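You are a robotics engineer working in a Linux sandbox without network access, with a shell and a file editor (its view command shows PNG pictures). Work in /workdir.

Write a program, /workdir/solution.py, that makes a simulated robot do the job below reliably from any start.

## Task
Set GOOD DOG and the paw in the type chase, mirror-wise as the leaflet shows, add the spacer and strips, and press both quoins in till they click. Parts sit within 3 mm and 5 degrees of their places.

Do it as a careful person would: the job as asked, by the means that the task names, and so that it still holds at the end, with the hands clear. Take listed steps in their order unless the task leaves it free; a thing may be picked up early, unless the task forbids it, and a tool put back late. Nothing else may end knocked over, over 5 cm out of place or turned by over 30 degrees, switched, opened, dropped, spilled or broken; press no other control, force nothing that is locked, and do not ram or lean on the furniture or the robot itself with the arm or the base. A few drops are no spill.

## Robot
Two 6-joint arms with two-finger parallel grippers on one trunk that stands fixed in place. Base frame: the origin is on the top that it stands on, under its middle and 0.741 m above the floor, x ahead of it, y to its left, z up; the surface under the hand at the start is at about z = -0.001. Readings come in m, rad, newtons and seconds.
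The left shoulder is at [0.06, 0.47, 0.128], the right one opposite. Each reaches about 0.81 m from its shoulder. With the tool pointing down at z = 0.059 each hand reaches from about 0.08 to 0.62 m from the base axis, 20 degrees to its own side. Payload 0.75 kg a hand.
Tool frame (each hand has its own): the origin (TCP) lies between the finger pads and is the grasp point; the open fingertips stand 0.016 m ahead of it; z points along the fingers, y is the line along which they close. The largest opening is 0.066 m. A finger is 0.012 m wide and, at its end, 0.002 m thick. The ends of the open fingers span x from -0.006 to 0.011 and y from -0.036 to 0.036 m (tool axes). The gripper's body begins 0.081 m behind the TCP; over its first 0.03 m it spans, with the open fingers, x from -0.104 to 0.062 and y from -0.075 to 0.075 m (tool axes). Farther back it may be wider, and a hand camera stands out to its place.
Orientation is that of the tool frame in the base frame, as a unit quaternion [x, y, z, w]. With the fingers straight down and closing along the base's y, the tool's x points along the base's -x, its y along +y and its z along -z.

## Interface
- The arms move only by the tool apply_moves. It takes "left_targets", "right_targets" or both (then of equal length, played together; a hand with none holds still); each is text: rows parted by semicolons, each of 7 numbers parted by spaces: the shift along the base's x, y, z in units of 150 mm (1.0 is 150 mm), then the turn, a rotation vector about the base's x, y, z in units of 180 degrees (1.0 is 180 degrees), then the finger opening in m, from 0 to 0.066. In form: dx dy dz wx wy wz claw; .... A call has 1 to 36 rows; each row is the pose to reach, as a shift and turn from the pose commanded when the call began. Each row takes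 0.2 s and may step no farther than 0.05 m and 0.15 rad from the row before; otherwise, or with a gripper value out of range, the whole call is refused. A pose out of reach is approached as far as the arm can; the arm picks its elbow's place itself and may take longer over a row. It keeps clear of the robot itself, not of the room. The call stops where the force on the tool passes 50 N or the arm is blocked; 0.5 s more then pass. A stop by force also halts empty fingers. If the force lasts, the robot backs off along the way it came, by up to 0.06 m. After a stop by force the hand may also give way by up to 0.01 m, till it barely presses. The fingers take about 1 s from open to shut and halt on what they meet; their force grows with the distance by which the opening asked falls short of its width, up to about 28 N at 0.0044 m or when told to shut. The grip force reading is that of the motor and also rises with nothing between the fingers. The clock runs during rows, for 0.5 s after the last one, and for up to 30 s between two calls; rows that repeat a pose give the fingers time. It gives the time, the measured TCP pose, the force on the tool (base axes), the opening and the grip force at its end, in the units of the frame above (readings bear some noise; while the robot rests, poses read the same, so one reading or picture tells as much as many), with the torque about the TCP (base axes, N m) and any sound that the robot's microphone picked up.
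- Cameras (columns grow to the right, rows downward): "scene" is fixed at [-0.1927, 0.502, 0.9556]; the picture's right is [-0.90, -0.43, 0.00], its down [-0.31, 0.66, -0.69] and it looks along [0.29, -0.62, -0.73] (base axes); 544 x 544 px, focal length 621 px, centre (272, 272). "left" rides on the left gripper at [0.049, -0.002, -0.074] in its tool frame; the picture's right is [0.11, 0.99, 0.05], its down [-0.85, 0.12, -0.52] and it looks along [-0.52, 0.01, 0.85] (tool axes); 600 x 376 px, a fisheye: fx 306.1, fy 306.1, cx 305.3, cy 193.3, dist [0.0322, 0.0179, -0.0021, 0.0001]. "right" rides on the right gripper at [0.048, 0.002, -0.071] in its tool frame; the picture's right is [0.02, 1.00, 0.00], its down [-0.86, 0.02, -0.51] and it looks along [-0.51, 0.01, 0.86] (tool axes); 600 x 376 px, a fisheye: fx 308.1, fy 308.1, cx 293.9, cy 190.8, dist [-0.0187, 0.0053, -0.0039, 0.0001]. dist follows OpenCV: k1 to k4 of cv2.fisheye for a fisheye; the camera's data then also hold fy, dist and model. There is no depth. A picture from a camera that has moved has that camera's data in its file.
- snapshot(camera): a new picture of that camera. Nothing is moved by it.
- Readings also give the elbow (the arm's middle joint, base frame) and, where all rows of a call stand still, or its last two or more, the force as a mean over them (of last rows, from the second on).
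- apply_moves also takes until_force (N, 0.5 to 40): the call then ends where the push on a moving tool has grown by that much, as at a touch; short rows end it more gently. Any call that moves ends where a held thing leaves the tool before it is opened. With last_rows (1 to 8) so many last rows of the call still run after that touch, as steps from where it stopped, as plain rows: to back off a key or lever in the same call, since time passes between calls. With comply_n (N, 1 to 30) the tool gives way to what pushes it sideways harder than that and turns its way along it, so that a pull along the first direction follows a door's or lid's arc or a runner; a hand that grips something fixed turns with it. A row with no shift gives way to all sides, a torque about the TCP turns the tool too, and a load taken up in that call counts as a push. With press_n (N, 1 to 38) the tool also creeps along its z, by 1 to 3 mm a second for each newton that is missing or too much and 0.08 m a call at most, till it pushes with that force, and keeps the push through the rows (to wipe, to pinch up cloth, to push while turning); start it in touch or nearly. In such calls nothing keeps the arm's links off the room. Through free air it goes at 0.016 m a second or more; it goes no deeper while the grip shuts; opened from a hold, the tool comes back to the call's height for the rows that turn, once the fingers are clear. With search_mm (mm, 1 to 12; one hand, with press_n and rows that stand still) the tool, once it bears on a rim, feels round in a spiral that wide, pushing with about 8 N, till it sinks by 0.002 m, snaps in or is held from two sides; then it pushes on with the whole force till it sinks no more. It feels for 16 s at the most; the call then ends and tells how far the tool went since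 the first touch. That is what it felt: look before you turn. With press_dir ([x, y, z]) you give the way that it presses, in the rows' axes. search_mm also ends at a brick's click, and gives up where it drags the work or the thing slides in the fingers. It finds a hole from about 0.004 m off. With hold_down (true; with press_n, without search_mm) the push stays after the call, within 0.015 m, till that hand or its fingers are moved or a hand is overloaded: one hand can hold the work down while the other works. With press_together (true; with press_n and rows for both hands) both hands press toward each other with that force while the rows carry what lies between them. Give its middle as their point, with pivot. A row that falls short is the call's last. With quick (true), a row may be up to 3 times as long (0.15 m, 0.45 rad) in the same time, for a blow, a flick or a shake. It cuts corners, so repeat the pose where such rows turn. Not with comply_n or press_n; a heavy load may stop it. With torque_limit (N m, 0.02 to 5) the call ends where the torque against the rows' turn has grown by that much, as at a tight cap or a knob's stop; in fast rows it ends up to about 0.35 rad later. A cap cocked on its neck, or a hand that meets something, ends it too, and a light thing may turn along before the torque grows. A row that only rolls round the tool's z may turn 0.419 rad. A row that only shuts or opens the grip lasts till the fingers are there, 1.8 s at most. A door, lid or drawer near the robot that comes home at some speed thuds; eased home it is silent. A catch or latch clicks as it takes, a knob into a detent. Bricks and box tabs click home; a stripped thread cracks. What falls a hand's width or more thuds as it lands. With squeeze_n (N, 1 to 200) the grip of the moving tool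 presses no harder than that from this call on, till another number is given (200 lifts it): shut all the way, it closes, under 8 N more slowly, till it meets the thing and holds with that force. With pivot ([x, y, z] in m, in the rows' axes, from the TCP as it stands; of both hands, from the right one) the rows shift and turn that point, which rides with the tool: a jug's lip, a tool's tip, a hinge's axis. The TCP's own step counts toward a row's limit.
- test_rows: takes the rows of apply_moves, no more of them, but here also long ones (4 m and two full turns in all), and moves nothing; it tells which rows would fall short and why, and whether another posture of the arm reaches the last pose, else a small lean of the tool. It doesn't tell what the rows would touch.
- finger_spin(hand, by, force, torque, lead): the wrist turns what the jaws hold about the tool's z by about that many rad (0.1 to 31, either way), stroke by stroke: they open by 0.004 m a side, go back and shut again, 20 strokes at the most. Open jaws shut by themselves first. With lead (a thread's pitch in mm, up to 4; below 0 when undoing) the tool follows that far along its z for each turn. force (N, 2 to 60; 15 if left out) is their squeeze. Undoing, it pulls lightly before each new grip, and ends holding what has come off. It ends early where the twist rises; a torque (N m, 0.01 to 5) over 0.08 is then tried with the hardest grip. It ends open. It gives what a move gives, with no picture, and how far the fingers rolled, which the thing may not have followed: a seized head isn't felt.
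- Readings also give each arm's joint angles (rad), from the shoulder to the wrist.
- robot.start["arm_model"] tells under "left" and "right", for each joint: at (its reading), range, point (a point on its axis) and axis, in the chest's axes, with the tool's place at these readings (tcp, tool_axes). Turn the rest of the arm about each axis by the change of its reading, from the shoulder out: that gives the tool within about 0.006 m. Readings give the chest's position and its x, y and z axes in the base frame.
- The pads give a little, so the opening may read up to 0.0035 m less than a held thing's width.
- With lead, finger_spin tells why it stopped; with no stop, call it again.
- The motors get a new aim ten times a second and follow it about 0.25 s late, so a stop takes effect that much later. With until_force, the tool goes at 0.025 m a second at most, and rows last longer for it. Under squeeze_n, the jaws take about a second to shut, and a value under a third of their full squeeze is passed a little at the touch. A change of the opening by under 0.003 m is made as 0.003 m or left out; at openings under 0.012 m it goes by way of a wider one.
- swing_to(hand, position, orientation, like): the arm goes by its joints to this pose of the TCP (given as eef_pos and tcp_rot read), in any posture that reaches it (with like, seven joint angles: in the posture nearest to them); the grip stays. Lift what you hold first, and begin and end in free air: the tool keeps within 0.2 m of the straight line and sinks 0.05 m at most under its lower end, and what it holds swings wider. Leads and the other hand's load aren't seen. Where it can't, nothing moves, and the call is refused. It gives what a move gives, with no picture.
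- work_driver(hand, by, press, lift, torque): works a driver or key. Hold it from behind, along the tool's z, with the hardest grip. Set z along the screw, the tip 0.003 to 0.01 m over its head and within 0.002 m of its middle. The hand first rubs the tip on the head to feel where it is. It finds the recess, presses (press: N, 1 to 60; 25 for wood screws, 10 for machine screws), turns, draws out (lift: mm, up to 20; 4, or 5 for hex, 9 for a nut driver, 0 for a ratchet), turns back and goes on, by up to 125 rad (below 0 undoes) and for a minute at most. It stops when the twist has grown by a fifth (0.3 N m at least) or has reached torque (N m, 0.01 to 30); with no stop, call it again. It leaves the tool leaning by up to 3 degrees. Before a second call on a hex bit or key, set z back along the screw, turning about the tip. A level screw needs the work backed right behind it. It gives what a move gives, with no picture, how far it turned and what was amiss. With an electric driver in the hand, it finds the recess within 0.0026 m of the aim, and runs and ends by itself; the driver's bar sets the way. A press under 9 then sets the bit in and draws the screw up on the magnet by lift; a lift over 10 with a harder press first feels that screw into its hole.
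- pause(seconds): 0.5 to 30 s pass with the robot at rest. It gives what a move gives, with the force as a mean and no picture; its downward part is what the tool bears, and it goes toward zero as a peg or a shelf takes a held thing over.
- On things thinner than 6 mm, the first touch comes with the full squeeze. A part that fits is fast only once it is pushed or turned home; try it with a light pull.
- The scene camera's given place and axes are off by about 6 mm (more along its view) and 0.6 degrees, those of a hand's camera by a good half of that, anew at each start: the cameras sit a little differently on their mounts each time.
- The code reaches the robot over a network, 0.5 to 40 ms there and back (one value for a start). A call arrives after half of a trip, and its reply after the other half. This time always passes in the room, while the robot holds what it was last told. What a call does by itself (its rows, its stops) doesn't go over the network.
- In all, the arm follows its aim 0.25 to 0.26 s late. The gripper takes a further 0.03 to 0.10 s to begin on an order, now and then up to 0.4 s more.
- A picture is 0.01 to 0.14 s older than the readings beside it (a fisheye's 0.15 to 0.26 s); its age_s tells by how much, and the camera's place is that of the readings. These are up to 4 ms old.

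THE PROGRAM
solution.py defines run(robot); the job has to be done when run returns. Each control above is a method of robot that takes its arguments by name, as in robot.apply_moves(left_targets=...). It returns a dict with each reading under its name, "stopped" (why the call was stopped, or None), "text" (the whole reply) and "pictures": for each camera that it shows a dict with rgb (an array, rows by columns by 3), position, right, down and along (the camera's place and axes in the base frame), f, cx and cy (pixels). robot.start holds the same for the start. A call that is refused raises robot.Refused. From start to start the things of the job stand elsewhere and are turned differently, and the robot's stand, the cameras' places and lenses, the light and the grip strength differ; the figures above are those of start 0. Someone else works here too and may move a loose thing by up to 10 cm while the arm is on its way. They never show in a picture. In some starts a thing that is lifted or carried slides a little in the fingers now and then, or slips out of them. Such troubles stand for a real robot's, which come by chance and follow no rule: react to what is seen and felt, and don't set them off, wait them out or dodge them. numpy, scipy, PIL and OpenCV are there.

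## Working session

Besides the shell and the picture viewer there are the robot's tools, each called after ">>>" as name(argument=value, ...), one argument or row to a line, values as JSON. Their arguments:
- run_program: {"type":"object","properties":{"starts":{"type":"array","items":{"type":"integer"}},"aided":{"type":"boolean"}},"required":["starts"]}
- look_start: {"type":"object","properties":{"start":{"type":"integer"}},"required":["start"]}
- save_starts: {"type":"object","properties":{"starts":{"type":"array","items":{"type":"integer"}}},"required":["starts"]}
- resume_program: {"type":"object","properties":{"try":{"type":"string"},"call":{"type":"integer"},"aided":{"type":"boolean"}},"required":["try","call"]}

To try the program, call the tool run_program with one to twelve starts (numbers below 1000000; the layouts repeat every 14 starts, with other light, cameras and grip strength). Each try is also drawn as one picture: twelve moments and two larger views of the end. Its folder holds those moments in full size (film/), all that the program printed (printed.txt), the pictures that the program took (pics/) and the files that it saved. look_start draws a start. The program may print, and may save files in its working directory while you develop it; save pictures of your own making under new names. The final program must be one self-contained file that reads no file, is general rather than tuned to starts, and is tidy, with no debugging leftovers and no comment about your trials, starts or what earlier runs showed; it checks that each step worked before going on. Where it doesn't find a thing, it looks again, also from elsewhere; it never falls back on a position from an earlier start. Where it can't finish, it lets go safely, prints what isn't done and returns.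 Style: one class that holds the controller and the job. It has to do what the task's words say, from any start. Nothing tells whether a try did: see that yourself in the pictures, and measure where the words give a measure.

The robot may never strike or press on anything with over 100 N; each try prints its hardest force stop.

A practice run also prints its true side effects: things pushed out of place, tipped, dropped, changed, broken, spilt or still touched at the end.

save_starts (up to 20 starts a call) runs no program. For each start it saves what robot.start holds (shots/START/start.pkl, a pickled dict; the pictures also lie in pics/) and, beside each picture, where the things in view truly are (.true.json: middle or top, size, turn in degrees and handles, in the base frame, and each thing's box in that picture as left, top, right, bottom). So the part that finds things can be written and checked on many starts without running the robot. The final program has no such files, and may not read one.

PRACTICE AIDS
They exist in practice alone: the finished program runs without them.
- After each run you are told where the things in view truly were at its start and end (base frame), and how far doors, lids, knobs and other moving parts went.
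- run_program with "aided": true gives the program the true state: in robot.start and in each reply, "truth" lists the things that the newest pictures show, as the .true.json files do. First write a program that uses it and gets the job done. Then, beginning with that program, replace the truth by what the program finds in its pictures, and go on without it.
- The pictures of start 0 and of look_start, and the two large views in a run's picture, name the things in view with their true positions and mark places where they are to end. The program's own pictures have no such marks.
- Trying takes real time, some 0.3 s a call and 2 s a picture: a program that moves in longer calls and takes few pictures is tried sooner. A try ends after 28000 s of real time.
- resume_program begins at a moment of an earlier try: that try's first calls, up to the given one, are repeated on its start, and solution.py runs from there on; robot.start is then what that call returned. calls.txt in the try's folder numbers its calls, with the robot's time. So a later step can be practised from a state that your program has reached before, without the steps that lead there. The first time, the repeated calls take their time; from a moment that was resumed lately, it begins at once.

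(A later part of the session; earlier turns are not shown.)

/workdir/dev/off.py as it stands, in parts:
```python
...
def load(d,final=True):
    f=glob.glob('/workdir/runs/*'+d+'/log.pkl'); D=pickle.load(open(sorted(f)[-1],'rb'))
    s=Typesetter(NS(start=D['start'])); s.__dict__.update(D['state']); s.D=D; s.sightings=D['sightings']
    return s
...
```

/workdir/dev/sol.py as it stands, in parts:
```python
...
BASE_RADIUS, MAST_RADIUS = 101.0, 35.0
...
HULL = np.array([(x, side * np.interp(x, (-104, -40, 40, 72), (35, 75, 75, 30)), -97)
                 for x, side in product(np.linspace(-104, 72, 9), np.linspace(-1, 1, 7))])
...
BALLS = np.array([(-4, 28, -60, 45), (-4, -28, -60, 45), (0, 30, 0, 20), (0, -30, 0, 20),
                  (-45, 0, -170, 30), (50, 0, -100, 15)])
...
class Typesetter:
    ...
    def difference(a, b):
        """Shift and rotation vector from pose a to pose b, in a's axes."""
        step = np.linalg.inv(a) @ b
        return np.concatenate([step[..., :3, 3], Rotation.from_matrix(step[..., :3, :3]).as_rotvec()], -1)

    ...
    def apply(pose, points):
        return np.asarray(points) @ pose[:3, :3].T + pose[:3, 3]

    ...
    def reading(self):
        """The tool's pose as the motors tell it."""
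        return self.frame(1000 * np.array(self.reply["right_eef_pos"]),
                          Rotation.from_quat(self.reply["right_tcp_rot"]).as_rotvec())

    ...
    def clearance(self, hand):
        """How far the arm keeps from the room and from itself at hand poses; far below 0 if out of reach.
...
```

```bash
cd /workdir/dev && sed -n '/^\[67\//,/^\[78\//p' ../runs/023_start155/trace.txt | cut -c1-120 | tail -n +2; echo; sed -n '/^\[602\//,/^\[660\//p' ../runs/023_start155/trace.txt | cut -c1-110 | tail -n +2; echo;  sed -n '/^\[716\//,/^\[799\//p' ../runs/023_start155/trace.txt | grep -E "STEP|inspect D|plan|mv push \[" | cut -c1-120
```

```text
[67/26 110s] STEP D 2 None
[67/26 110s] plan D [ 291. -121.   16.] cost 7.2 tilt 18 yaw 39 clear 82 spare 8 ASIDE 64
[68/26 119s]  mv approach.travel [ 0.6  0.5 -0.3] w66.1 
[69/27 119s] meas confirm D ('0.50/0.94', '2.3 -0.4 -3.0 -1.1 -2.7 -0.4')
[69/27 119s] plan D [ 206. -355.    9.] cost 0.6 tilt 12 yaw -3 clear 36 spare 14 
[70/27 122s]  mv approach.travel [2.5 0.1 0.4] w66.1 
[71/28 122s] meas confirm D ('0.84/1.00', '0.3 0.3 -0.8 -0.0 0.0 0.2')
[71/28 122s] plan D [ 206. -355.    8.] cost 0.6 tilt 12 yaw -3 clear 37 spare 14 
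[72/28 124s]  mv pick.settle [-1.3  0.6  0.7] w36.0 
[73/28 126s]  mv pick.settle [-0.6  0.3 -0.2] w36.0 
[74/28 127s]  mv pick.settle [ 0.6  0.1 -0. ] w36.0 
[76/28 131s]  mv pick [-0.5 -1.3 -0.7] w20.6 
[77/28 136s]  mv lay.travel [-0.6 -0.1  0.3] w20.6 
[78/29 136s] meas watch_grasp D ('0.80/0.74', '0.1 0.4 -0.5 0.1 0.0 0.6')

[602/132 1192s] STEP D 5 None
[602/132 1192s] plan D [ 207. -120.    8.] cost 7.0 tilt 24 yaw 92 clear 63 spare 14 ASIDE 58
[603/132 1202s]  mv approach.travel [-1.  -2.1  2.2] w65.5 
[604/133 1202s] meas confirm D ('0.68/1.00', '0.5 0.1 -1.0 0.8 -3.1 -1.3')
[604/133 1202s] plan D [ 207. -119.    7.] cost 3.6 tilt 45 yaw 91 clear 10 spare 14 
[605/133 1205s]  mv approach.travel [-2.3 -8.7 -1.8] w65.5 
[606/134 1205s] meas confirm D ('0.69/1.00', '-0.5 -0.9 -1.7 -1.2 3.0 -0.1')
[606/134 1205s] plan D [ 206. -118.    7.] cost 6.6 tilt 36 yaw 92 clear 16 spare 14 ASIDE 46
[607/134 1208s]  mv approach.travel [-3.6 -5.2 -0.9] w65.5 
[608/135 1208s] meas confirm D ('0.69/1.00', '0.2 0.3 1.1 0.5 -1.5 -0.5')
[608/135 1208s] plan D [ 206. -119.    7.] cost 6.6 tilt 34 yaw 91 clear 18 spare 14 ASIDE 46
[609/135 1210s]  mv pick.settle [-1.7 -8.4 -1.9] w39.5 
[611/135 1213s]  mv let_go [-0.8 -5.1  0.5] w39.5 
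[612/135 1215s]  mv let_go [-1.9 -6.6 -2.4] w66.1 
[612/135 1215s] STEP D 6 None
[612/135 1215s] plan D [ 206. -119.    7.] cost 7.0 tilt 22 yaw 91 clear 15 spare 14 ASIDE 58
[613/135 1216s]  mv approach.travel [-1.6 -2.4 -1.9] w66.1 
[614/136 1216s] meas confirm D ('0.64/1.00', '1.5 0.1 -0.3 -0.1 -1.6 -0.2')
[614/136 1216s] plan D [ 207. -118.    6.] cost 7.0 tilt 21 yaw 91 clear 19 spare 14 ASIDE 58
[615/136 1218s]  mv pick.settle [-2.6 -2.8 -0.2] w39.9 
[616/136 1221s]  mv pick.settle [-2.3 -1.9  1.9] w39.9 
[617/136 1222s]  mv pick.settle [-3.8 -3.5 -0.6] w39.9 
[618/136 1224s]  mv pick.settle [-4.3 -3.7 -0.6] w39.9 
[620/136 1228s]  mv let_go [-3.1 -1.4  1. ] w39.9 
[621/136 1229s]  mv let_go [-3.4 -1.5  0.7] w66.1 
[621/136 1229s] STEP D 7 None
[621/136 1229s] plan D [ 207. -118.    6.] cost 3.6 tilt 45 yaw 91 clear 8 spare 14 
[622/136 1232s]  mv approach.travel [-2.4 -7.8 -1.1] w66.1 
[623/137 1232s] meas confirm D ('0.72/1.00', '-2.0 -0.7 -0.6 -0.5 3.1 0.2')
[623/137 1232s] plan D [ 206. -118.    8.] cost 3.6 tilt 48 yaw 91 clear 7 spare 14 
[624/137 1234s]  mv pick.settle [-5.  -9.9 -3.6] w39.9 
[626/137 1237s]  mv let_go [-3.9 -7.7 -1.7] w39.9 
[627/137 1239s]  mv let_go [-4.8 -5.6 -2.4] w66.1 
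[627/137 1239s] STEP D 8 None
[627/137 1239s] plan D [ 206. -118.    8.] cost 7.8 tilt 6 yaw 91 clear 22 spare 14 ASIDE 76
[628/137 1242s]  mv approach.travel [-3.6 -1.6 -1.8] w66.1 
[629/138 1242s] meas confirm D ('0.60/1.00', '1.8 0.5 -0.3 0.7 3.8 -1.0')
[629/138 1242s] plan D [ 206. -117.    6.] cost 7.8 tilt 10 yaw 90 clear 14 spare 14 ASIDE 76
[630/138 1245s]  mv pick.settle [-3.6 -2.  -1.3] w39.9 
[631/138 1247s]  mv pick.settle [-4.4 -2.1 -1.3] w39.9 
[632/138 1248s]  mv pick.settle [-4.  -1.5 -0.2] w39.9 
[633/138 1250s]  mv pick.settle [-5.2 -3.3 -0.4] w39.9 
[635/138 1253s]  mv let_go [-0.9 -0.5  1.2] w39.9 
[636/138 1255s]  mv let_go [-0.9  0.   1.7] w66.1 
[636/138 1255s] STEP D 9 None
[636/138 1255s] plan D [ 206. -117.    6.] cost 6.8 tilt 34 yaw -90 clear 12 spare 14 ASIDE 52
[638/138 1263s]  mv approach.travel [-1.9 -4.5  0.3] w66.1 
[639/139 1263s] meas confirm D ('0.69/1.00', '0.7 -1.1 0.0 -0.5 -1.8 -1.1')
[639/139 1263s] plan D [ 205. -117.    5.] cost 6.8 tilt 32 yaw -90 clear 14 spare 14 ASIDE 52
[640/139 1265s]  mv pick.settle [-1.4 -5.5 -1.3] w39.9 
[641/139 1267s]  mv pick.settle [-1.4 -4.5 -0.7] w39.9 
[642/139 1269s]  mv pick.settle [ 0.1 -4.9 -0.2] w39.9 
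[643/139 1270s]  mv pick.settle [ 0.2 -3.4  0.2] w39.9 
[644/139 1272s]  mv pick.settle [ 2.4 -4.5 -0.8] w39.9 
[645/139 1274s]  mv pick.settle [ 2.5 -4.  -0.8] w39.9 
[646/139 1276s]  mv pick.settle [ 2.3 -4.2 -0.8] w39.9 
[647/139 1278s]  mv pick.settle [ 2.7 -4.1 -0.8] w39.9 
[649/139 1281s]  mv let_go [ 0.5 -5.3 -1.1] w39.9 
[650/139 1283s]  mv let_go [ 1.  -4.1 -1.3] w66.1 
[650/139 1283s] STEP D 10 None
[650/139 1283s] plan D [ 205. -117.    5.] cost 7.2 tilt 20 yaw -90 clear 15 spare 14 ASIDE 64
[651/139 1285s]  mv approach.travel [ 0.9 -2.  -2.6] w66.1 
[652/140 1285s] meas confirm D ('0.82/0.53', '1.4 0.2 1.3 0.2 1.9 -0.3')
[652/140 1285s] plan D [ 206. -119.    4.] cost 7.5 tilt 16 yaw -90 clear 23 spare 14 ASIDE 70
[653/140 1288s]  mv pick.settle [-0.4 -1.3 -0.7] w39.9 
[654/140 1289s]  mv pick.settle [3.1 0.2 1.1] w39.9 
[655/140 1291s]  mv pick.settle [-2.3 -1.4 -1.8] w39.9 
[656/140 1293s]  mv pick.settle [2.9 0.2 0.4] w39.9 
[657/140 1295s]  mv pick.settle [-0.4 -2.3 -1.8] w39.9 
[658/140 1297s]  mv pick.settle [-0.4 -2.4 -0.8] w39.9 
[659/140 1298s]  mv pick.settle [ 0.7  0.  -0.1] w39.9 
[661/140 1302s]  mv pick [ 0.4 -1.5 -0.8] w24.8 
[663/140 1310s]  mv put_aside.travel [ 3.6 -8.1 -6. ] w24.8 
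[664/140 1311s]  mv put_aside.settle [ 3.3 -7.8 -5. ] w24.8 
[665/140 1313s]  mv put_aside [ 2.9 -7.1 -4.4] w24.8 
[667/140 1316s]  mv let_go [ 2.2 -6.8 -2.6] w66.1 
[668/140 1318s]  mv let_go [ 0.8 -6.2 -1.8] w66.1 
[670/140 1328s]  mv look_at.travel [-0.7  6.   0.4] w66.1 
[672/141 1331s]  mv look_at.travel [-3.1  3.  -3. ] w66.1 
[674/142 1333s]  mv look_at.travel [-2.5  4.5 -0.5] w66.1 
[675/143 1333s] TRACE D [ 208. -132.   30.] (array([ 192., -145.,    7.]), array([-0.03,  0.02,  1.  ]), '0.79
[675/143 1333s] STEP D 11 None
[675/143 1333s] plan D [ 192. -145.    7.] cost 0.0 tilt 2 yaw 79 clear 23 spare 14 
[676/143 1342s]  mv approach.travel [-4.8  2.5 -0.8] w66.1 
[677/144 1342s] meas confirm D ('0.77/1.00', '0.6 0.3 0.6 -1.1 -1.7 -0.4')
[677/144 1342s] plan D [ 192. -145.    8.] cost 0.0 tilt 0 yaw 79 clear 25 spare 14 
[678/144 1344s]  mv pick.settle [-5.   0.3 -0.9] w36.0 
[679/144 1346s]  mv pick.settle [-5.3 -0.1 -0.9] w36.0 
[680/144 1348s]  mv pick.settle [-4.7  0.  -0.6] w36.0 
[681/144 1350s]  mv pick.settle [-5.   0.2  0.7] w36.0 
[683/144 1353s]  mv let_go [-1.   0.8  1.8] w36.0 
[684/144 1355s]  mv let_go [-0.2  1.7  0.9] w66.1 
[684/144 1355s] STEP D 12 None
[684/144 1355s] plan D [ 192. -145.    8.] cost 0.0 tilt 0 yaw -11 clear 104 spare 14 
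[685/144 1359s]  mv approach.travel [-4.6  0.2 -1.3] w66.1 
[686/145 1359s] meas confirm D ('0.76/1.00', '-0.4 -0.4 -0.6 -0.0 0.1 0.1')
[686/145 1359s] plan D [ 192. -145.    7.] cost 0.0 tilt 0 yaw -11 clear 103 spare 14 
[687/145 1361s]  mv pick.settle [-2.9 -1.4  0.1] w39.9 
[688/145 1363s]  mv pick.settle [-2.4 -1.2 -0.2] w39.9 
[689/145 1364s]  mv pick.settle [-2.   0.6  0.5] w39.9 
[690/145 1366s]  mv pick.settle [-1.5  0.3  0.4] w39.9 
[691/145 1368s]  mv pick.settle [-1.3 -0.9  1. ] w39.9 
[692/145 1369s]  mv pick.settle [-0.1 -0.5  0.2] w39.9 
[694/145 1372s]  mv pick [0.3 1.8 2.1] w24.8 
[695/145 1377s]  mv lay.travel [-0.9  0.6 -2.1] w24.8 
[696/146 1377s] meas watch_grasp D ('0.75/0.74', '0.4 -0.4 1.2 -0.2 -1.0 0.1')
[696/146 1377s]  chase lay 0.4 0.8 0.4 0.1 -0.1 -0.4
[697/146 1379s]  mv lay.settle [-0.9  1.7 -0.4] w24.8 
[698/146 1381s]  mv lay.settle [-0.2  1.   1.3] w24.8 
[699/146 1382s]  mv lay.settle [-0.8 -0.3 -0.2] w24.8 
[700/146 1384s]  mv lay.settle [-0.5 -1.5 -1.2] w24.8 
[701/146 1386s]  mv lay.settle [-1.4 -1.8 -2. ] w24.8 
[702/146 1387s] DROP D [ 28. -11.  25.]
[704/146 1390s]  mv lay.settle [-1.4 -0.9 -0.6] w0.0 FAILED
[705/146 1392s]  mv lay [1.4 2.  9.5] w0.0 
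[707/146 1396s]  mv let_go [-1.  -0.3  1. ] w5.9 
[708/146 1397s]  mv let_go [0.8 0.4 0.2] w66.1 
[711/147 1404s]  mv look_at.travel [-0.3  0.9  0.1] w66.1 
[713/148 1407s]  mv look_at.travel [-0.6  3.  -1.3] w66.1 
[715/149 1409s]  mv look_at.travel [0.5 3.4 0.1] w66.1 
[716/150 1409s] TRACE D [ 311. -169.   25.] (array([ 310., -168.,   15.]), array([-0.02,  0.02,  1.  ]), '0.77
[716/150 1409s] STEP D 13 0.8 -5.8 0.0 0.0 0.0 0.8
[717/150 1420s]  mv push.travel [-5.   2.4  0.7] w66.1 
[718/150 1421s]  mv push.settle [-2.4 -0.1  1. ] w66.1 
[719/150 1423s]  mv push.settle [-3.7  0.8  0.8] w66.1 
[720/150 1425s]  mv push.settle [-4.   1.3  0.5] w66.1 
[721/150 1426s]  mv push.settle [-3.8  0.5  0.1] w66.1 
[722/150 1429s]  mv push [-3.6  0.9  2.4] w66.1 
[723/150 1435s]  mv push.travel [-1.4 -3.7  0.7] w66.1 
[724/150 1436s]  mv push.settle [-0.8 -4.3  0.1] w66.1 
[725/150 1438s]  mv push.settle [-1.4 -6.1 -2.5] w66.1 
[726/150 1440s]  mv push.settle [ 0.2 -6.7 -3.2] w66.1 
[727/150 1443s]  mv push [ 2.4 -4.8  1. ] w66.1 
[728/150 1448s]  mv look_at.travel [ 1.3 -2.3 -1.1] w66.1 
[729/151 1448s]  chase inspect 0.0 -0.0 0.1 0.1 -0.1 0.0
[729/151 1448s] meas inspect D ('0.77/0.74', '-0.1 -0.1 0.0 -0.0 -0.0 -0.6')
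[729/151 1448s] meas inspect O ('0.82/0.84', '0.1 -0.1 0.0 -0.0 0.0 -0.1')
[729/151 1448s] meas inspect O ('0.87/0.75', '-0.1 -0.1 0.1 -0.0 0.1 -0.6')
[729/151 1448s] meas inspect G ('0.86/0.90', '-0.1 -0.1 -0.0 -0.1 0.0 -1.0')
[729/151 1448s] meas inspect spacer ('0.90/0.37', '-0.0 -0.1 -0.0 -0.0 -0.0 0.2')
[729/151 1448s] meas inspect paw ('0.77/0.89', '0.1 -0.1 -0.0 0.0 0.0 0.2')
[729/151 1448s] meas inspect G ('0.85/0.86', '-0.0 -0.1 -0.0 -0.0 -0.0 -0.4')
[729/151 1448s] meas inspect O ('0.86/0.84', '0.0 0.0 0.0 -0.0 0.0 -0.2')
[729/151 1448s] meas inspect D ('0.84/1.00', '0.4 0.3 -0.1 0.1 0.0 -1.8')
[730/151 1451s]  mv push.travel [-2.1 -0.7  0.1] w66.1 
[731/151 1452s]  mv push.settle [-3.9 -0.8 -1.1] w66.1 
[732/151 1454s]  mv push.settle [-4.1 -1.2 -0.6] w66.1 
[733/151 1456s]  mv push.settle [-5.  -1.1  1.3] w66.1 
[734/151 1458s]  mv push.settle [-3.5 -1.8  1.3] w66.1 
[735/151 1461s]  mv push [-2.2  1.3  1.8] w66.1 
[736/151 1466s]  mv push.travel [ 1.  -6.   0.4] w66.1 
[737/151 1468s]  mv push.settle [ 0.7 -6.8 -0.3] w66.1 
[738/151 1470s]  mv push.settle [ 0.5 -7.7 -2.8] w66.1 
[739/151 1473s]  mv push [ 3.  -6.   0.8] w66.1 
[740/151 1478s]  mv look_at.travel [ 3.  -3.4 -1.5] w66.1 
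[741/152 1478s]  chase inspect 0.0 0.1 0.1 0.0 -0.1 0.1
[741/152 1478s] meas inspect D ('0.75/0.74', '0.0 0.0 0.0 0.0 0.0 0.2')
[741/152 1478s] meas inspect O ('0.80/0.84', '-0.0 -0.0 0.1 -0.0 0.0 0.4')
[741/152 1478s] meas inspect O ('0.89/0.76', '0.0 0.0 0.0 -0.0 0.0 -0.2')
[741/152 1478s] meas inspect G ('0.87/0.90', '0.0 -0.0 -0.0 -0.1 0.0 -0.1')
[741/152 1478s] meas inspect spacer ('0.88/0.50', '-0.0 -0.0 0.0 -0.0 -0.0 -0.1')
[741/152 1478s] meas inspect paw ('0.73/0.89', '-0.1 0.0 0.0 0.0 -0.0 -0.2')
[741/152 1478s] meas inspect G ('0.81/0.86', '-0.0 -0.0 -0.0 -0.0 -0.0 -0.2')
[741/152 1478s] meas inspect O ('0.89/0.89', '-0.0 -0.0 0.0 0.0 0.0 0.1')
[741/152 1478s] meas inspect D ('0.83/1.00', '-0.1 -0.1 -0.1 0.1 -0.0 -0.5')
[742/152 1480s]  mv push.travel [-1.9 -1.   1. ] w66.1 
[743/152 1482s]  mv push.settle [-2.5 -1.5  0.4] w66.1 
[744/152 1484s]  mv push.settle [-3.5 -1.6  0.7] w66.1 
[745/152 1485s]  mv push.settle [-3.7 -0.5  1. ] w66.1 
[746/152 1487s]  mv push.settle [-2.6 -0.8  1.2] w66.1 
[747/152 1489s]  mv push.settle [-2.8 -1.   1.1] w66.1 
[748/152 1491s]  mv push.settle [-3.2 -2.   1.1] w66.1 
[749/152 1492s]  mv push.settle [-2.7 -1.7 -0.6] w66.1 
[750/152 1494s]  mv push.settle [-3.2 -2.4  1.1] w66.1 
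[751/152 1497s]  mv push [-1.9  1.2  3.7] w66.1 
[752/152 1502s]  mv push.travel [ 2.3 -7.2 -0.6] w66.1 
[753/152 1503s]  mv push.settle [ 1.4 -8.  -1.9] w66.1 
[754/152 1506s]  mv push [ 3.8 -7.9  0.7] w66.1 
[755/152 1510s]  mv look_at.travel [ 4.  -5.6 -1.4] w66.1 
[756/153 1510s]  chase inspect 0.0 0.0 0.3 0.0 -0.1 0.0
[756/153 1510s] meas inspect D ('0.80/0.81', '0.0 0.0 0.0 -0.0 0.0 -0.8')
[756/153 1510s] meas inspect O ('0.81/0.84', '-0.1 -0.0 0.0 -0.0 0.0 0.6')
[756/153 1510s] meas inspect O ('0.89/0.76', '0.0 -0.0 0.0 -0.0 0.0 0.3')
[756/153 1510s] meas inspect G ('0.84/0.91', '-0.0 0.1 -0.0 -0.0 -0.0 0.5')
[756/153 1510s] meas inspect spacer ('0.95/0.44', '0.1 -0.0 -0.0 0.0 -0.0 0.1')
[756/153 1510s] meas inspect paw ('0.80/0.89', '0.1 0.0 -0.0 0.0 -0.0 -0.4')
[756/153 1510s] meas inspect G ('0.84/0.86', '0.0 -0.0 -0.0 -0.0 -0.0 -0.3')
[756/153 1510s] meas inspect O ('0.88/0.84', '-0.0 -0.0 0.0 -0.0 0.0 -0.7')
[756/153 1510s] meas inspect D ('0.87/1.00', '0.0 0.0 -0.1 0.0 0.0 -0.0')
[756/153 1510s] STEP D 14 None
[756/153 1510s] plan D [ 310. -168.   15.] cost 0.3 tilt 6 yaw 88 clear 96 spare 4 
[757/153 1513s]  mv approach.travel [ 2.2 -3.9  1.6] w66.1 
[758/154 1513s] meas confirm D ('0.82/1.00', '-0.2 0.2 -0.5 0.1 0.9 0.8')
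[758/154 1513s] plan D [ 310. -168.   15.] cost 0.0 tilt 1 yaw 89 clear 95 spare 4 
[759/154 1516s]  mv pick.settle [ 2.  -3.9  1. ] w30.1 
[760/154 1518s]  mv pick.settle [-1.5 -4.4  1.1] w30.1 
[761/154 1520s]  mv pick.settle [-1.4 -2.8  2.5] w30.1 
[762/154 1522s]  mv pick.settle [-2.4 -3.   3. ] w30.1 
[764/154 1525s]  mv let_go [-0.1  0.2  3.9] w30.1 
[765/154 1527s]  mv let_go [0.6 0.9 4.7] w66.1 
[765/154 1527s] STEP D 15 None
[765/154 1527s] plan D [ 310. -168.   15.] cost 0.6 tilt 13 yaw 89 clear 15 spare 4 
[766/154 1530s]  mv approach.travel [ 1.7 -3.   4.7] w66.1 
[767/155 1530s] meas confirm D ('0.84/1.00', '-0.2 -0.2 0.0 -0.0 0.6 0.3')
[767/155 1530s] plan D [ 310. -168.   15.] cost 0.6 tilt 13 yaw 89 clear 17 spare 4 
[768/155 1533s]  mv pick.settle [-2.5 -2.   2.9] w30.1 
[769/155 1535s]  mv pick.settle [-1.1 -3.7  1.8] w30.1 
[770/155 1537s]  mv pick.settle [-2.9 -2.2  1. ] w30.1 
[771/155 1539s]  mv pick.settle [-1.5 -3.2  1.3] w30.1 
[773/155 1542s]  mv let_go [-0.7 -1.4  5.1] w30.1 
[774/155 1543s]  mv let_go [ 0.1 -0.8  3.4] w66.1 
[774/155 1543s] STEP D 16 None
[774/155 1543s] plan D [ 310. -168.   15.] cost 0.6 tilt 11 yaw 89 clear 13 spare 4 
[775/155 1546s]  mv approach.travel [-0.4 -0.5  1.9] w66.1 
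[776/156 1546s] meas confirm D ('0.85/1.00', '0.3 -0.1 -1.2 0.2 -0.6 -1.1')
[776/156 1546s] plan D [ 310. -168.   13.] cost 0.3 tilt 7 yaw -92 clear 97 spare 4 
[778/156 1555s]  mv approach.travel [-0.1 -0.1  6.2] w66.1 
[779/157 1555s] meas confirm D ('0.91/0.87', '-0.2 -0.1 1.0 0.2 -0.6 0.7')
[779/157 1555s] plan D [ 310. -168.   14.] cost 0.0 tilt 1 yaw -91 clear 110 spare 4 
[780/157 1558s]  mv pick.settle [-1.2 -1.1  2.2] w30.1 
[781/157 1560s]  mv pick.settle [-0.3 -0.7  2.4] w30.1 
[782/157 1562s]  mv pick.settle [-0.4 -1.   2.6] w30.1 
[783/157 1563s]  mv pick.settle [-0.4  0.1  2.8] w30.1 
[784/157 1565s]  mv pick.settle [-1.7 -1.6  0. ] w30.1 
[785/157 1567s]  mv pick.settle [ 0.3 -0.7  1.2] w30.1 
[786/157 1568s]  mv pick.settle [-1.2  0.9  1.5] w30.1 
[787/157 1570s]  mv pick.settle [0.7 0.5 0.7] w30.1 
[789/157 1573s]  mv pick [ 1.6 -0.   3.4] w24.8 
[790/157 1575s]  mv lay.travel [1.1 1.  0.2] w24.8 
[791/158 1575s] meas watch_grasp D ('0.76/0.76', '0.4 -0.5 0.2 -0.3 -1.1 -0.2')
[791/158 1575s]  chase lay 0.0 -0.0 0.4 0.1 -0.1 -0.0
[792/158 1576s]  mv lay.settle [-0.4 -0.6 -1.3] w24.8 
[793/158 1578s]  mv lay.settle [-0.3  0.4 -1. ] w24.8 
[794/158 1580s]  mv lay.settle [-0.5 -0.8  0.8] w24.8 
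[795/158 1582s]  mv lay [-0.3 -0.1  1. ] w24.8 
[796/159 1582s] meas watch_grasp D ('0.74/0.65', '0.5 -0.1 0.9 -0.7 -5.0 -0.8')
[796/159 1582s]  chase lay -0.0 0.0 0.1 0.1 -0.1 -0.0
[797/159 1584s]  mv lay.travel [ 0.7 -0.1  2.8] w24.8 
[798/160 1584s] meas watch_grasp D ('0.79/0.75', '-1.0 0.2 -0.7 0.3 4.9 0.6')
[798/160 1584s]  chase lay 0.1 0.0 0.2 0.1 -0.0 -0.0
[799/160 1586s] DROP D [ 27. -11.  38.]
[801/160 1589s]  mv lay.settle [ 0.1 -1.  -0.5] w0.0 FAILED
[802/160 1590s]  mv lay.settle [-1.1 -0.1 -0.5] w0.0 
[803/160 1592s]  mv lay [1.3 1.9 8.3] w0.0 
[805/160 1596s]  mv let_go [0.3 0.4 1.4] w5.9 
[806/160 1597s]  mv let_go [ 1.  -0.5  0.1] w66.1 
[809/161 1604s]  mv look_at.travel [-0.1  0.9 -0.6] w66.1 
[811/162 1607s]  mv look_at.travel [ 0.7  1.2 -2.1] w66.1 
[813/163 1609s]  mv look_at.travel [0.2 2.5 1.8] w66.1 
[814/164 1609s] TRACE D [ 310. -169.   24.] (array([ 310., -170.,   14.]), array([ 0., -0.,  1.]), '0.79') 10s
[815/164 1623s]  mv withdraw.travel [2.5 5.5 2.1] w66.1 

[716/150 1409s] STEP D 13 0.8 -5.8 0.0 0.0 0.0 0.8
[722/150 1429s]  mv push [-3.6  0.9  2.4] w66.1 
[727/150 1443s]  mv push [ 2.4 -4.8  1. ] w66.1 
[729/151 1448s] meas inspect D ('0.77/0.74', '-0.1 -0.1 0.0 -0.0 -0.0 -0.6')
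[729/151 1448s] meas inspect D ('0.84/1.00', '0.4 0.3 -0.1 0.1 0.0 -1.8')
[735/151 1461s]  mv push [-2.2  1.3  1.8] w66.1 
[739/151 1473s]  mv push [ 3.  -6.   0.8] w66.1 
[741/152 1478s] meas inspect D ('0.75/0.74', '0.0 0.0 0.0 0.0 0.0 0.2')
[741/152 1478s] meas inspect D ('0.83/1.00', '-0.1 -0.1 -0.1 0.1 -0.0 -0.5')
[751/152 1497s]  mv push [-1.9  1.2  3.7] w66.1 
[754/152 1506s]  mv push [ 3.8 -7.9  0.7] w66.1 
[756/153 1510s] meas inspect D ('0.80/0.81', '0.0 0.0 0.0 -0.0 0.0 -0.8')
[756/153 1510s] meas inspect D ('0.87/1.00', '0.0 0.0 -0.1 0.0 0.0 -0.0')
[756/153 1510s] STEP D 14 None
[756/153 1510s] plan D [ 310. -168.   15.] cost 0.3 tilt 6 yaw 88 clear 96 spare 4 
[758/154 1513s] plan D [ 310. -168.   15.] cost 0.0 tilt 1 yaw 89 clear 95 spare 4 
[765/154 1527s] STEP D 15 None
[765/154 1527s] plan D [ 310. -168.   15.] cost 0.6 tilt 13 yaw 89 clear 15 spare 4 
[767/155 1530s] plan D [ 310. -168.   15.] cost 0.6 tilt 13 yaw 89 clear 17 spare 4 
[774/155 1543s] STEP D 16 None
[774/155 1543s] plan D [ 310. -168.   15.] cost 0.6 tilt 11 yaw 89 clear 13 spare 4 
[776/156 1546s] plan D [ 310. -168.   13.] cost 0.3 tilt 7 yaw -92 clear 97 spare 4 
[779/157 1555s] plan D [ 310. -168.   14.] cost 0.0 tilt 1 yaw -91 clear 110 spare 4 
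```

```bash
cd /workdir/dev && cat > t.py <<'E'
from off import *
s=load('023_start155'); C=dict(s.D['ctl'])
for n,k,a,o in s.D['calls']:
    if k=='apply_moves' and n in C and (n in(500,510,519,520,521,522,524,530,540,548,549,550,551,553,560,570,580,590,595,599,601,603,605,640,678,720,738,756,778)):
        s.reply=o; c=C[n]['command']; r=s.reading(); J=np.array(o['right_joint angles'])[[0,1,3,4,5,6]]
        print(n,(r-c)[:3,3].round(1),np.degrees(s.difference(c,r)[3:]).round(1),'%.2f'%abs(J-s.joints).max(),(1000*C[n]['droop']).round().astype(int),o['stopped'])
print([o['text'] for n,k,a,o in s.D['calls'] if n==521][0][-420:])
E
python3 t.py
```

```text
500 [ -2.3  -3.1 -11.2] [-0.5  1.5 -0.5] 0.00 [ 0  0  4  0 -5  0] None
510 [ 1.6 -1.7 -2.9] [ 0.6 -0.1  0.1] 0.00 [ 0  1  2 -2 -5 -1] None
519 [-0.2 -1.9 -4.3] [ 0.5 -0.1 -0.4] 0.00 [ 0  4 -2 -2  2 -1] None
520 [  1.3  -5.7 -14.3] [ 1.  -1.1 -1.7] 0.00 [ 0  4 -2 -2  2 -1] None
521 [0. 0. 0.] [0. 0. 0.] 0.00 [ 0  4 -2 -1  2 -2] None
522 [-3.4  1.7  6. ] [-0.5  1.4  2. ] 0.00 [ 0  4 -2 -1  2 -2] None
524 [-2.   2.2  6.3] [-0.6  1.5  1.3] 0.00 [ 1  3 -4 -2  4  0] None
530 [-0.6  4.9 10.6] [-0.6  0.4  1.4] 0.00 [  1   3 -10   4  10   6] None
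540 [-0.3  3.5 10.4] [-0.4  0.7  2. ] 0.00 [  3 -13 -13   9  20  24] None
548 [-0.4  1.7  7.6] [-0.6  0.9  1. ] 0.00 [  2 -16 -15   9  20  24] None
549 [0. 0. 0.] [-0. -0. -0.] 0.00 [  2 -16 -15   9  20  24] None
550 [0. 0. 0.] [-0. -0. -0.] 0.00 [  2 -16 -15   9  20  24] None
551 [-4.6  1.4  7.6] [-0.6  1.   2. ] 0.00 [  2 -16 -15   9  20  24] None
553 [-1.   1.5  6.8] [-0.9  1.1  1.7] 0.00 [  2 -14 -17   7  22  26] None
560 [-2.4  4.3 10.7] [-1.   0.   1.7] 0.00 [  3 -11 -23   7  26  27] None
570 [-0.5  1.  -0.1] [ 0.5 -1.4  1.3] 0.00 [  8 -14 -24   1  26  28] None
580 [-2.9  0.5 -1.9] [-0.6  2.6  1.9] 0.00 [  2  -6 -30  10  30  29] None
590 [-2.2  5.  10.3] [-1.1  0.1  1.5] 0.00 [  0  -6 -30  15  30  30] None
595 [-1.4  2.1  6.1] [-0.5 -0.2  1.5] 0.00 [  6  -7 -28  11  30  27] None
599 [-1.7  1.   5.7] [-0.7  1.   1. ] 0.00 [  7  -7 -29   7  30  27] None
601 [-2.7  5.2  3.1] [-0.5  1.6  1.7] 0.00 [  5  -6 -30   9  30  25] None
603 [-2.9  4.  10. ] [-1.1  0.8  1.7] 0.00 [  4  -4 -30  11  30  25] None
605 [-1.8  4.9 11.4] [-1.1  0.4  1.7] 0.01 [  4  -5 -30   9  30  27] None
640 [-3.2  0.4  7.1] [-0.8 -0.6  2.1] 0.00 [  6  -9 -28  -3  28  29] None
678 [-1.   3.8 11. ] [-1.1  0.6  1.9] 0.00 [  6 -22 -18 -14  20  22] None
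720 [-2.9  4.   2. ] [-2.2  1.4  0.9] 0.00 [  6  -9 -30   7  30  22] None
738 [-2.9  3.8 10. ] [-1.7 -0.2  1.7] 0.00 [ 13 -10 -30  13  30  20] None
778 [-1.2  3.   3.7] [ 0.4 -0.6  1.7] 0.00 [  7  -1 -30   4  30  28] None
0.0
right_joint angles: [1.646, 0.614, 0.0, 1.656, -0.798, 1.599, 2.433]
right_elbow: [0.0431, -0.2491, 0.339]
right hand out of reach, approached as far as the arm can: row 4 (row 4: the arm would meet the robot's body; short by 0.005 m and 0.0 rad)
right joints allow a turn about the tool's z of: [0.524, -2.443]
chest position: [0.0002, 0.0001, 0.1283]
chest axes: [[1.0, 0.0, 0.0], [0.0, 1.0, 0.0], [0.0, 0.0, 1.0]]
```

```bash
cd /workdir/dev && cat > t.py <<'E'
from off import *
s=load('023_start154'); C=dict(s.D['ctl']); R={n:o for n,k,a,o in s.D['calls']}
for n in range(679,690):
    if n in C:
        s.__dict__.update(C[n]); s.reply=R[n]; h=s.hand; B=s.apply(h,BALLS[:,:3])
        print(n,h[:3,3].round(),'%.0f'%s.clearance(h),(np.linalg.norm(B[:,:2],axis=1)-BALLS[:,3]-MAST_RADIUS).round(),(s.apply(h,HULL)[:,2].min()-s.table).round())
E
python3 t.py; python3 -c "
import cv2
im=cv2.imread('/workdir/start0/pics/000_scene.png'); cv2.imwrite('/workdir/v/a.png',im)"
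```

```text
679 [ 156. -101.    6.] 46 [118. 145. 116. 149. 220. 132.] 51.0
680 [ 157. -100.   28.] 68 [118. 145. 116. 149. 221. 133.] 73.0
682 [ 156. -102.   35.] 18 [ 50.  88. 117. 149.  40.  60.] 23.0
683 [ 156. -103.   20.] 3 [ 50.  88. 118. 150.  41.  61.] 8.0
684 [ 156. -100.   21.] 5 [ 49.  87. 116. 148.  41.  59.] 10.0
685 [ 156. -100.   16.] -0 [ 49.  87. 116. 148.  41.  59.] 5.0
686 [ 156. -100.   16.] -1 [ 49.  87. 116. 148.  41.  60.] 4.0
687 [ 140. -101.   26.] 10 [ 37.  78. 102. 137.  37.  55.] 15.0
688 [ 128. -102.   33.] 17 [ 28.  71.  92. 129.  35.  52.] 22.0
689 [ 146. -157.  104.] 15 [133. 183. 132. 186. 214. 217.] 153.0
```

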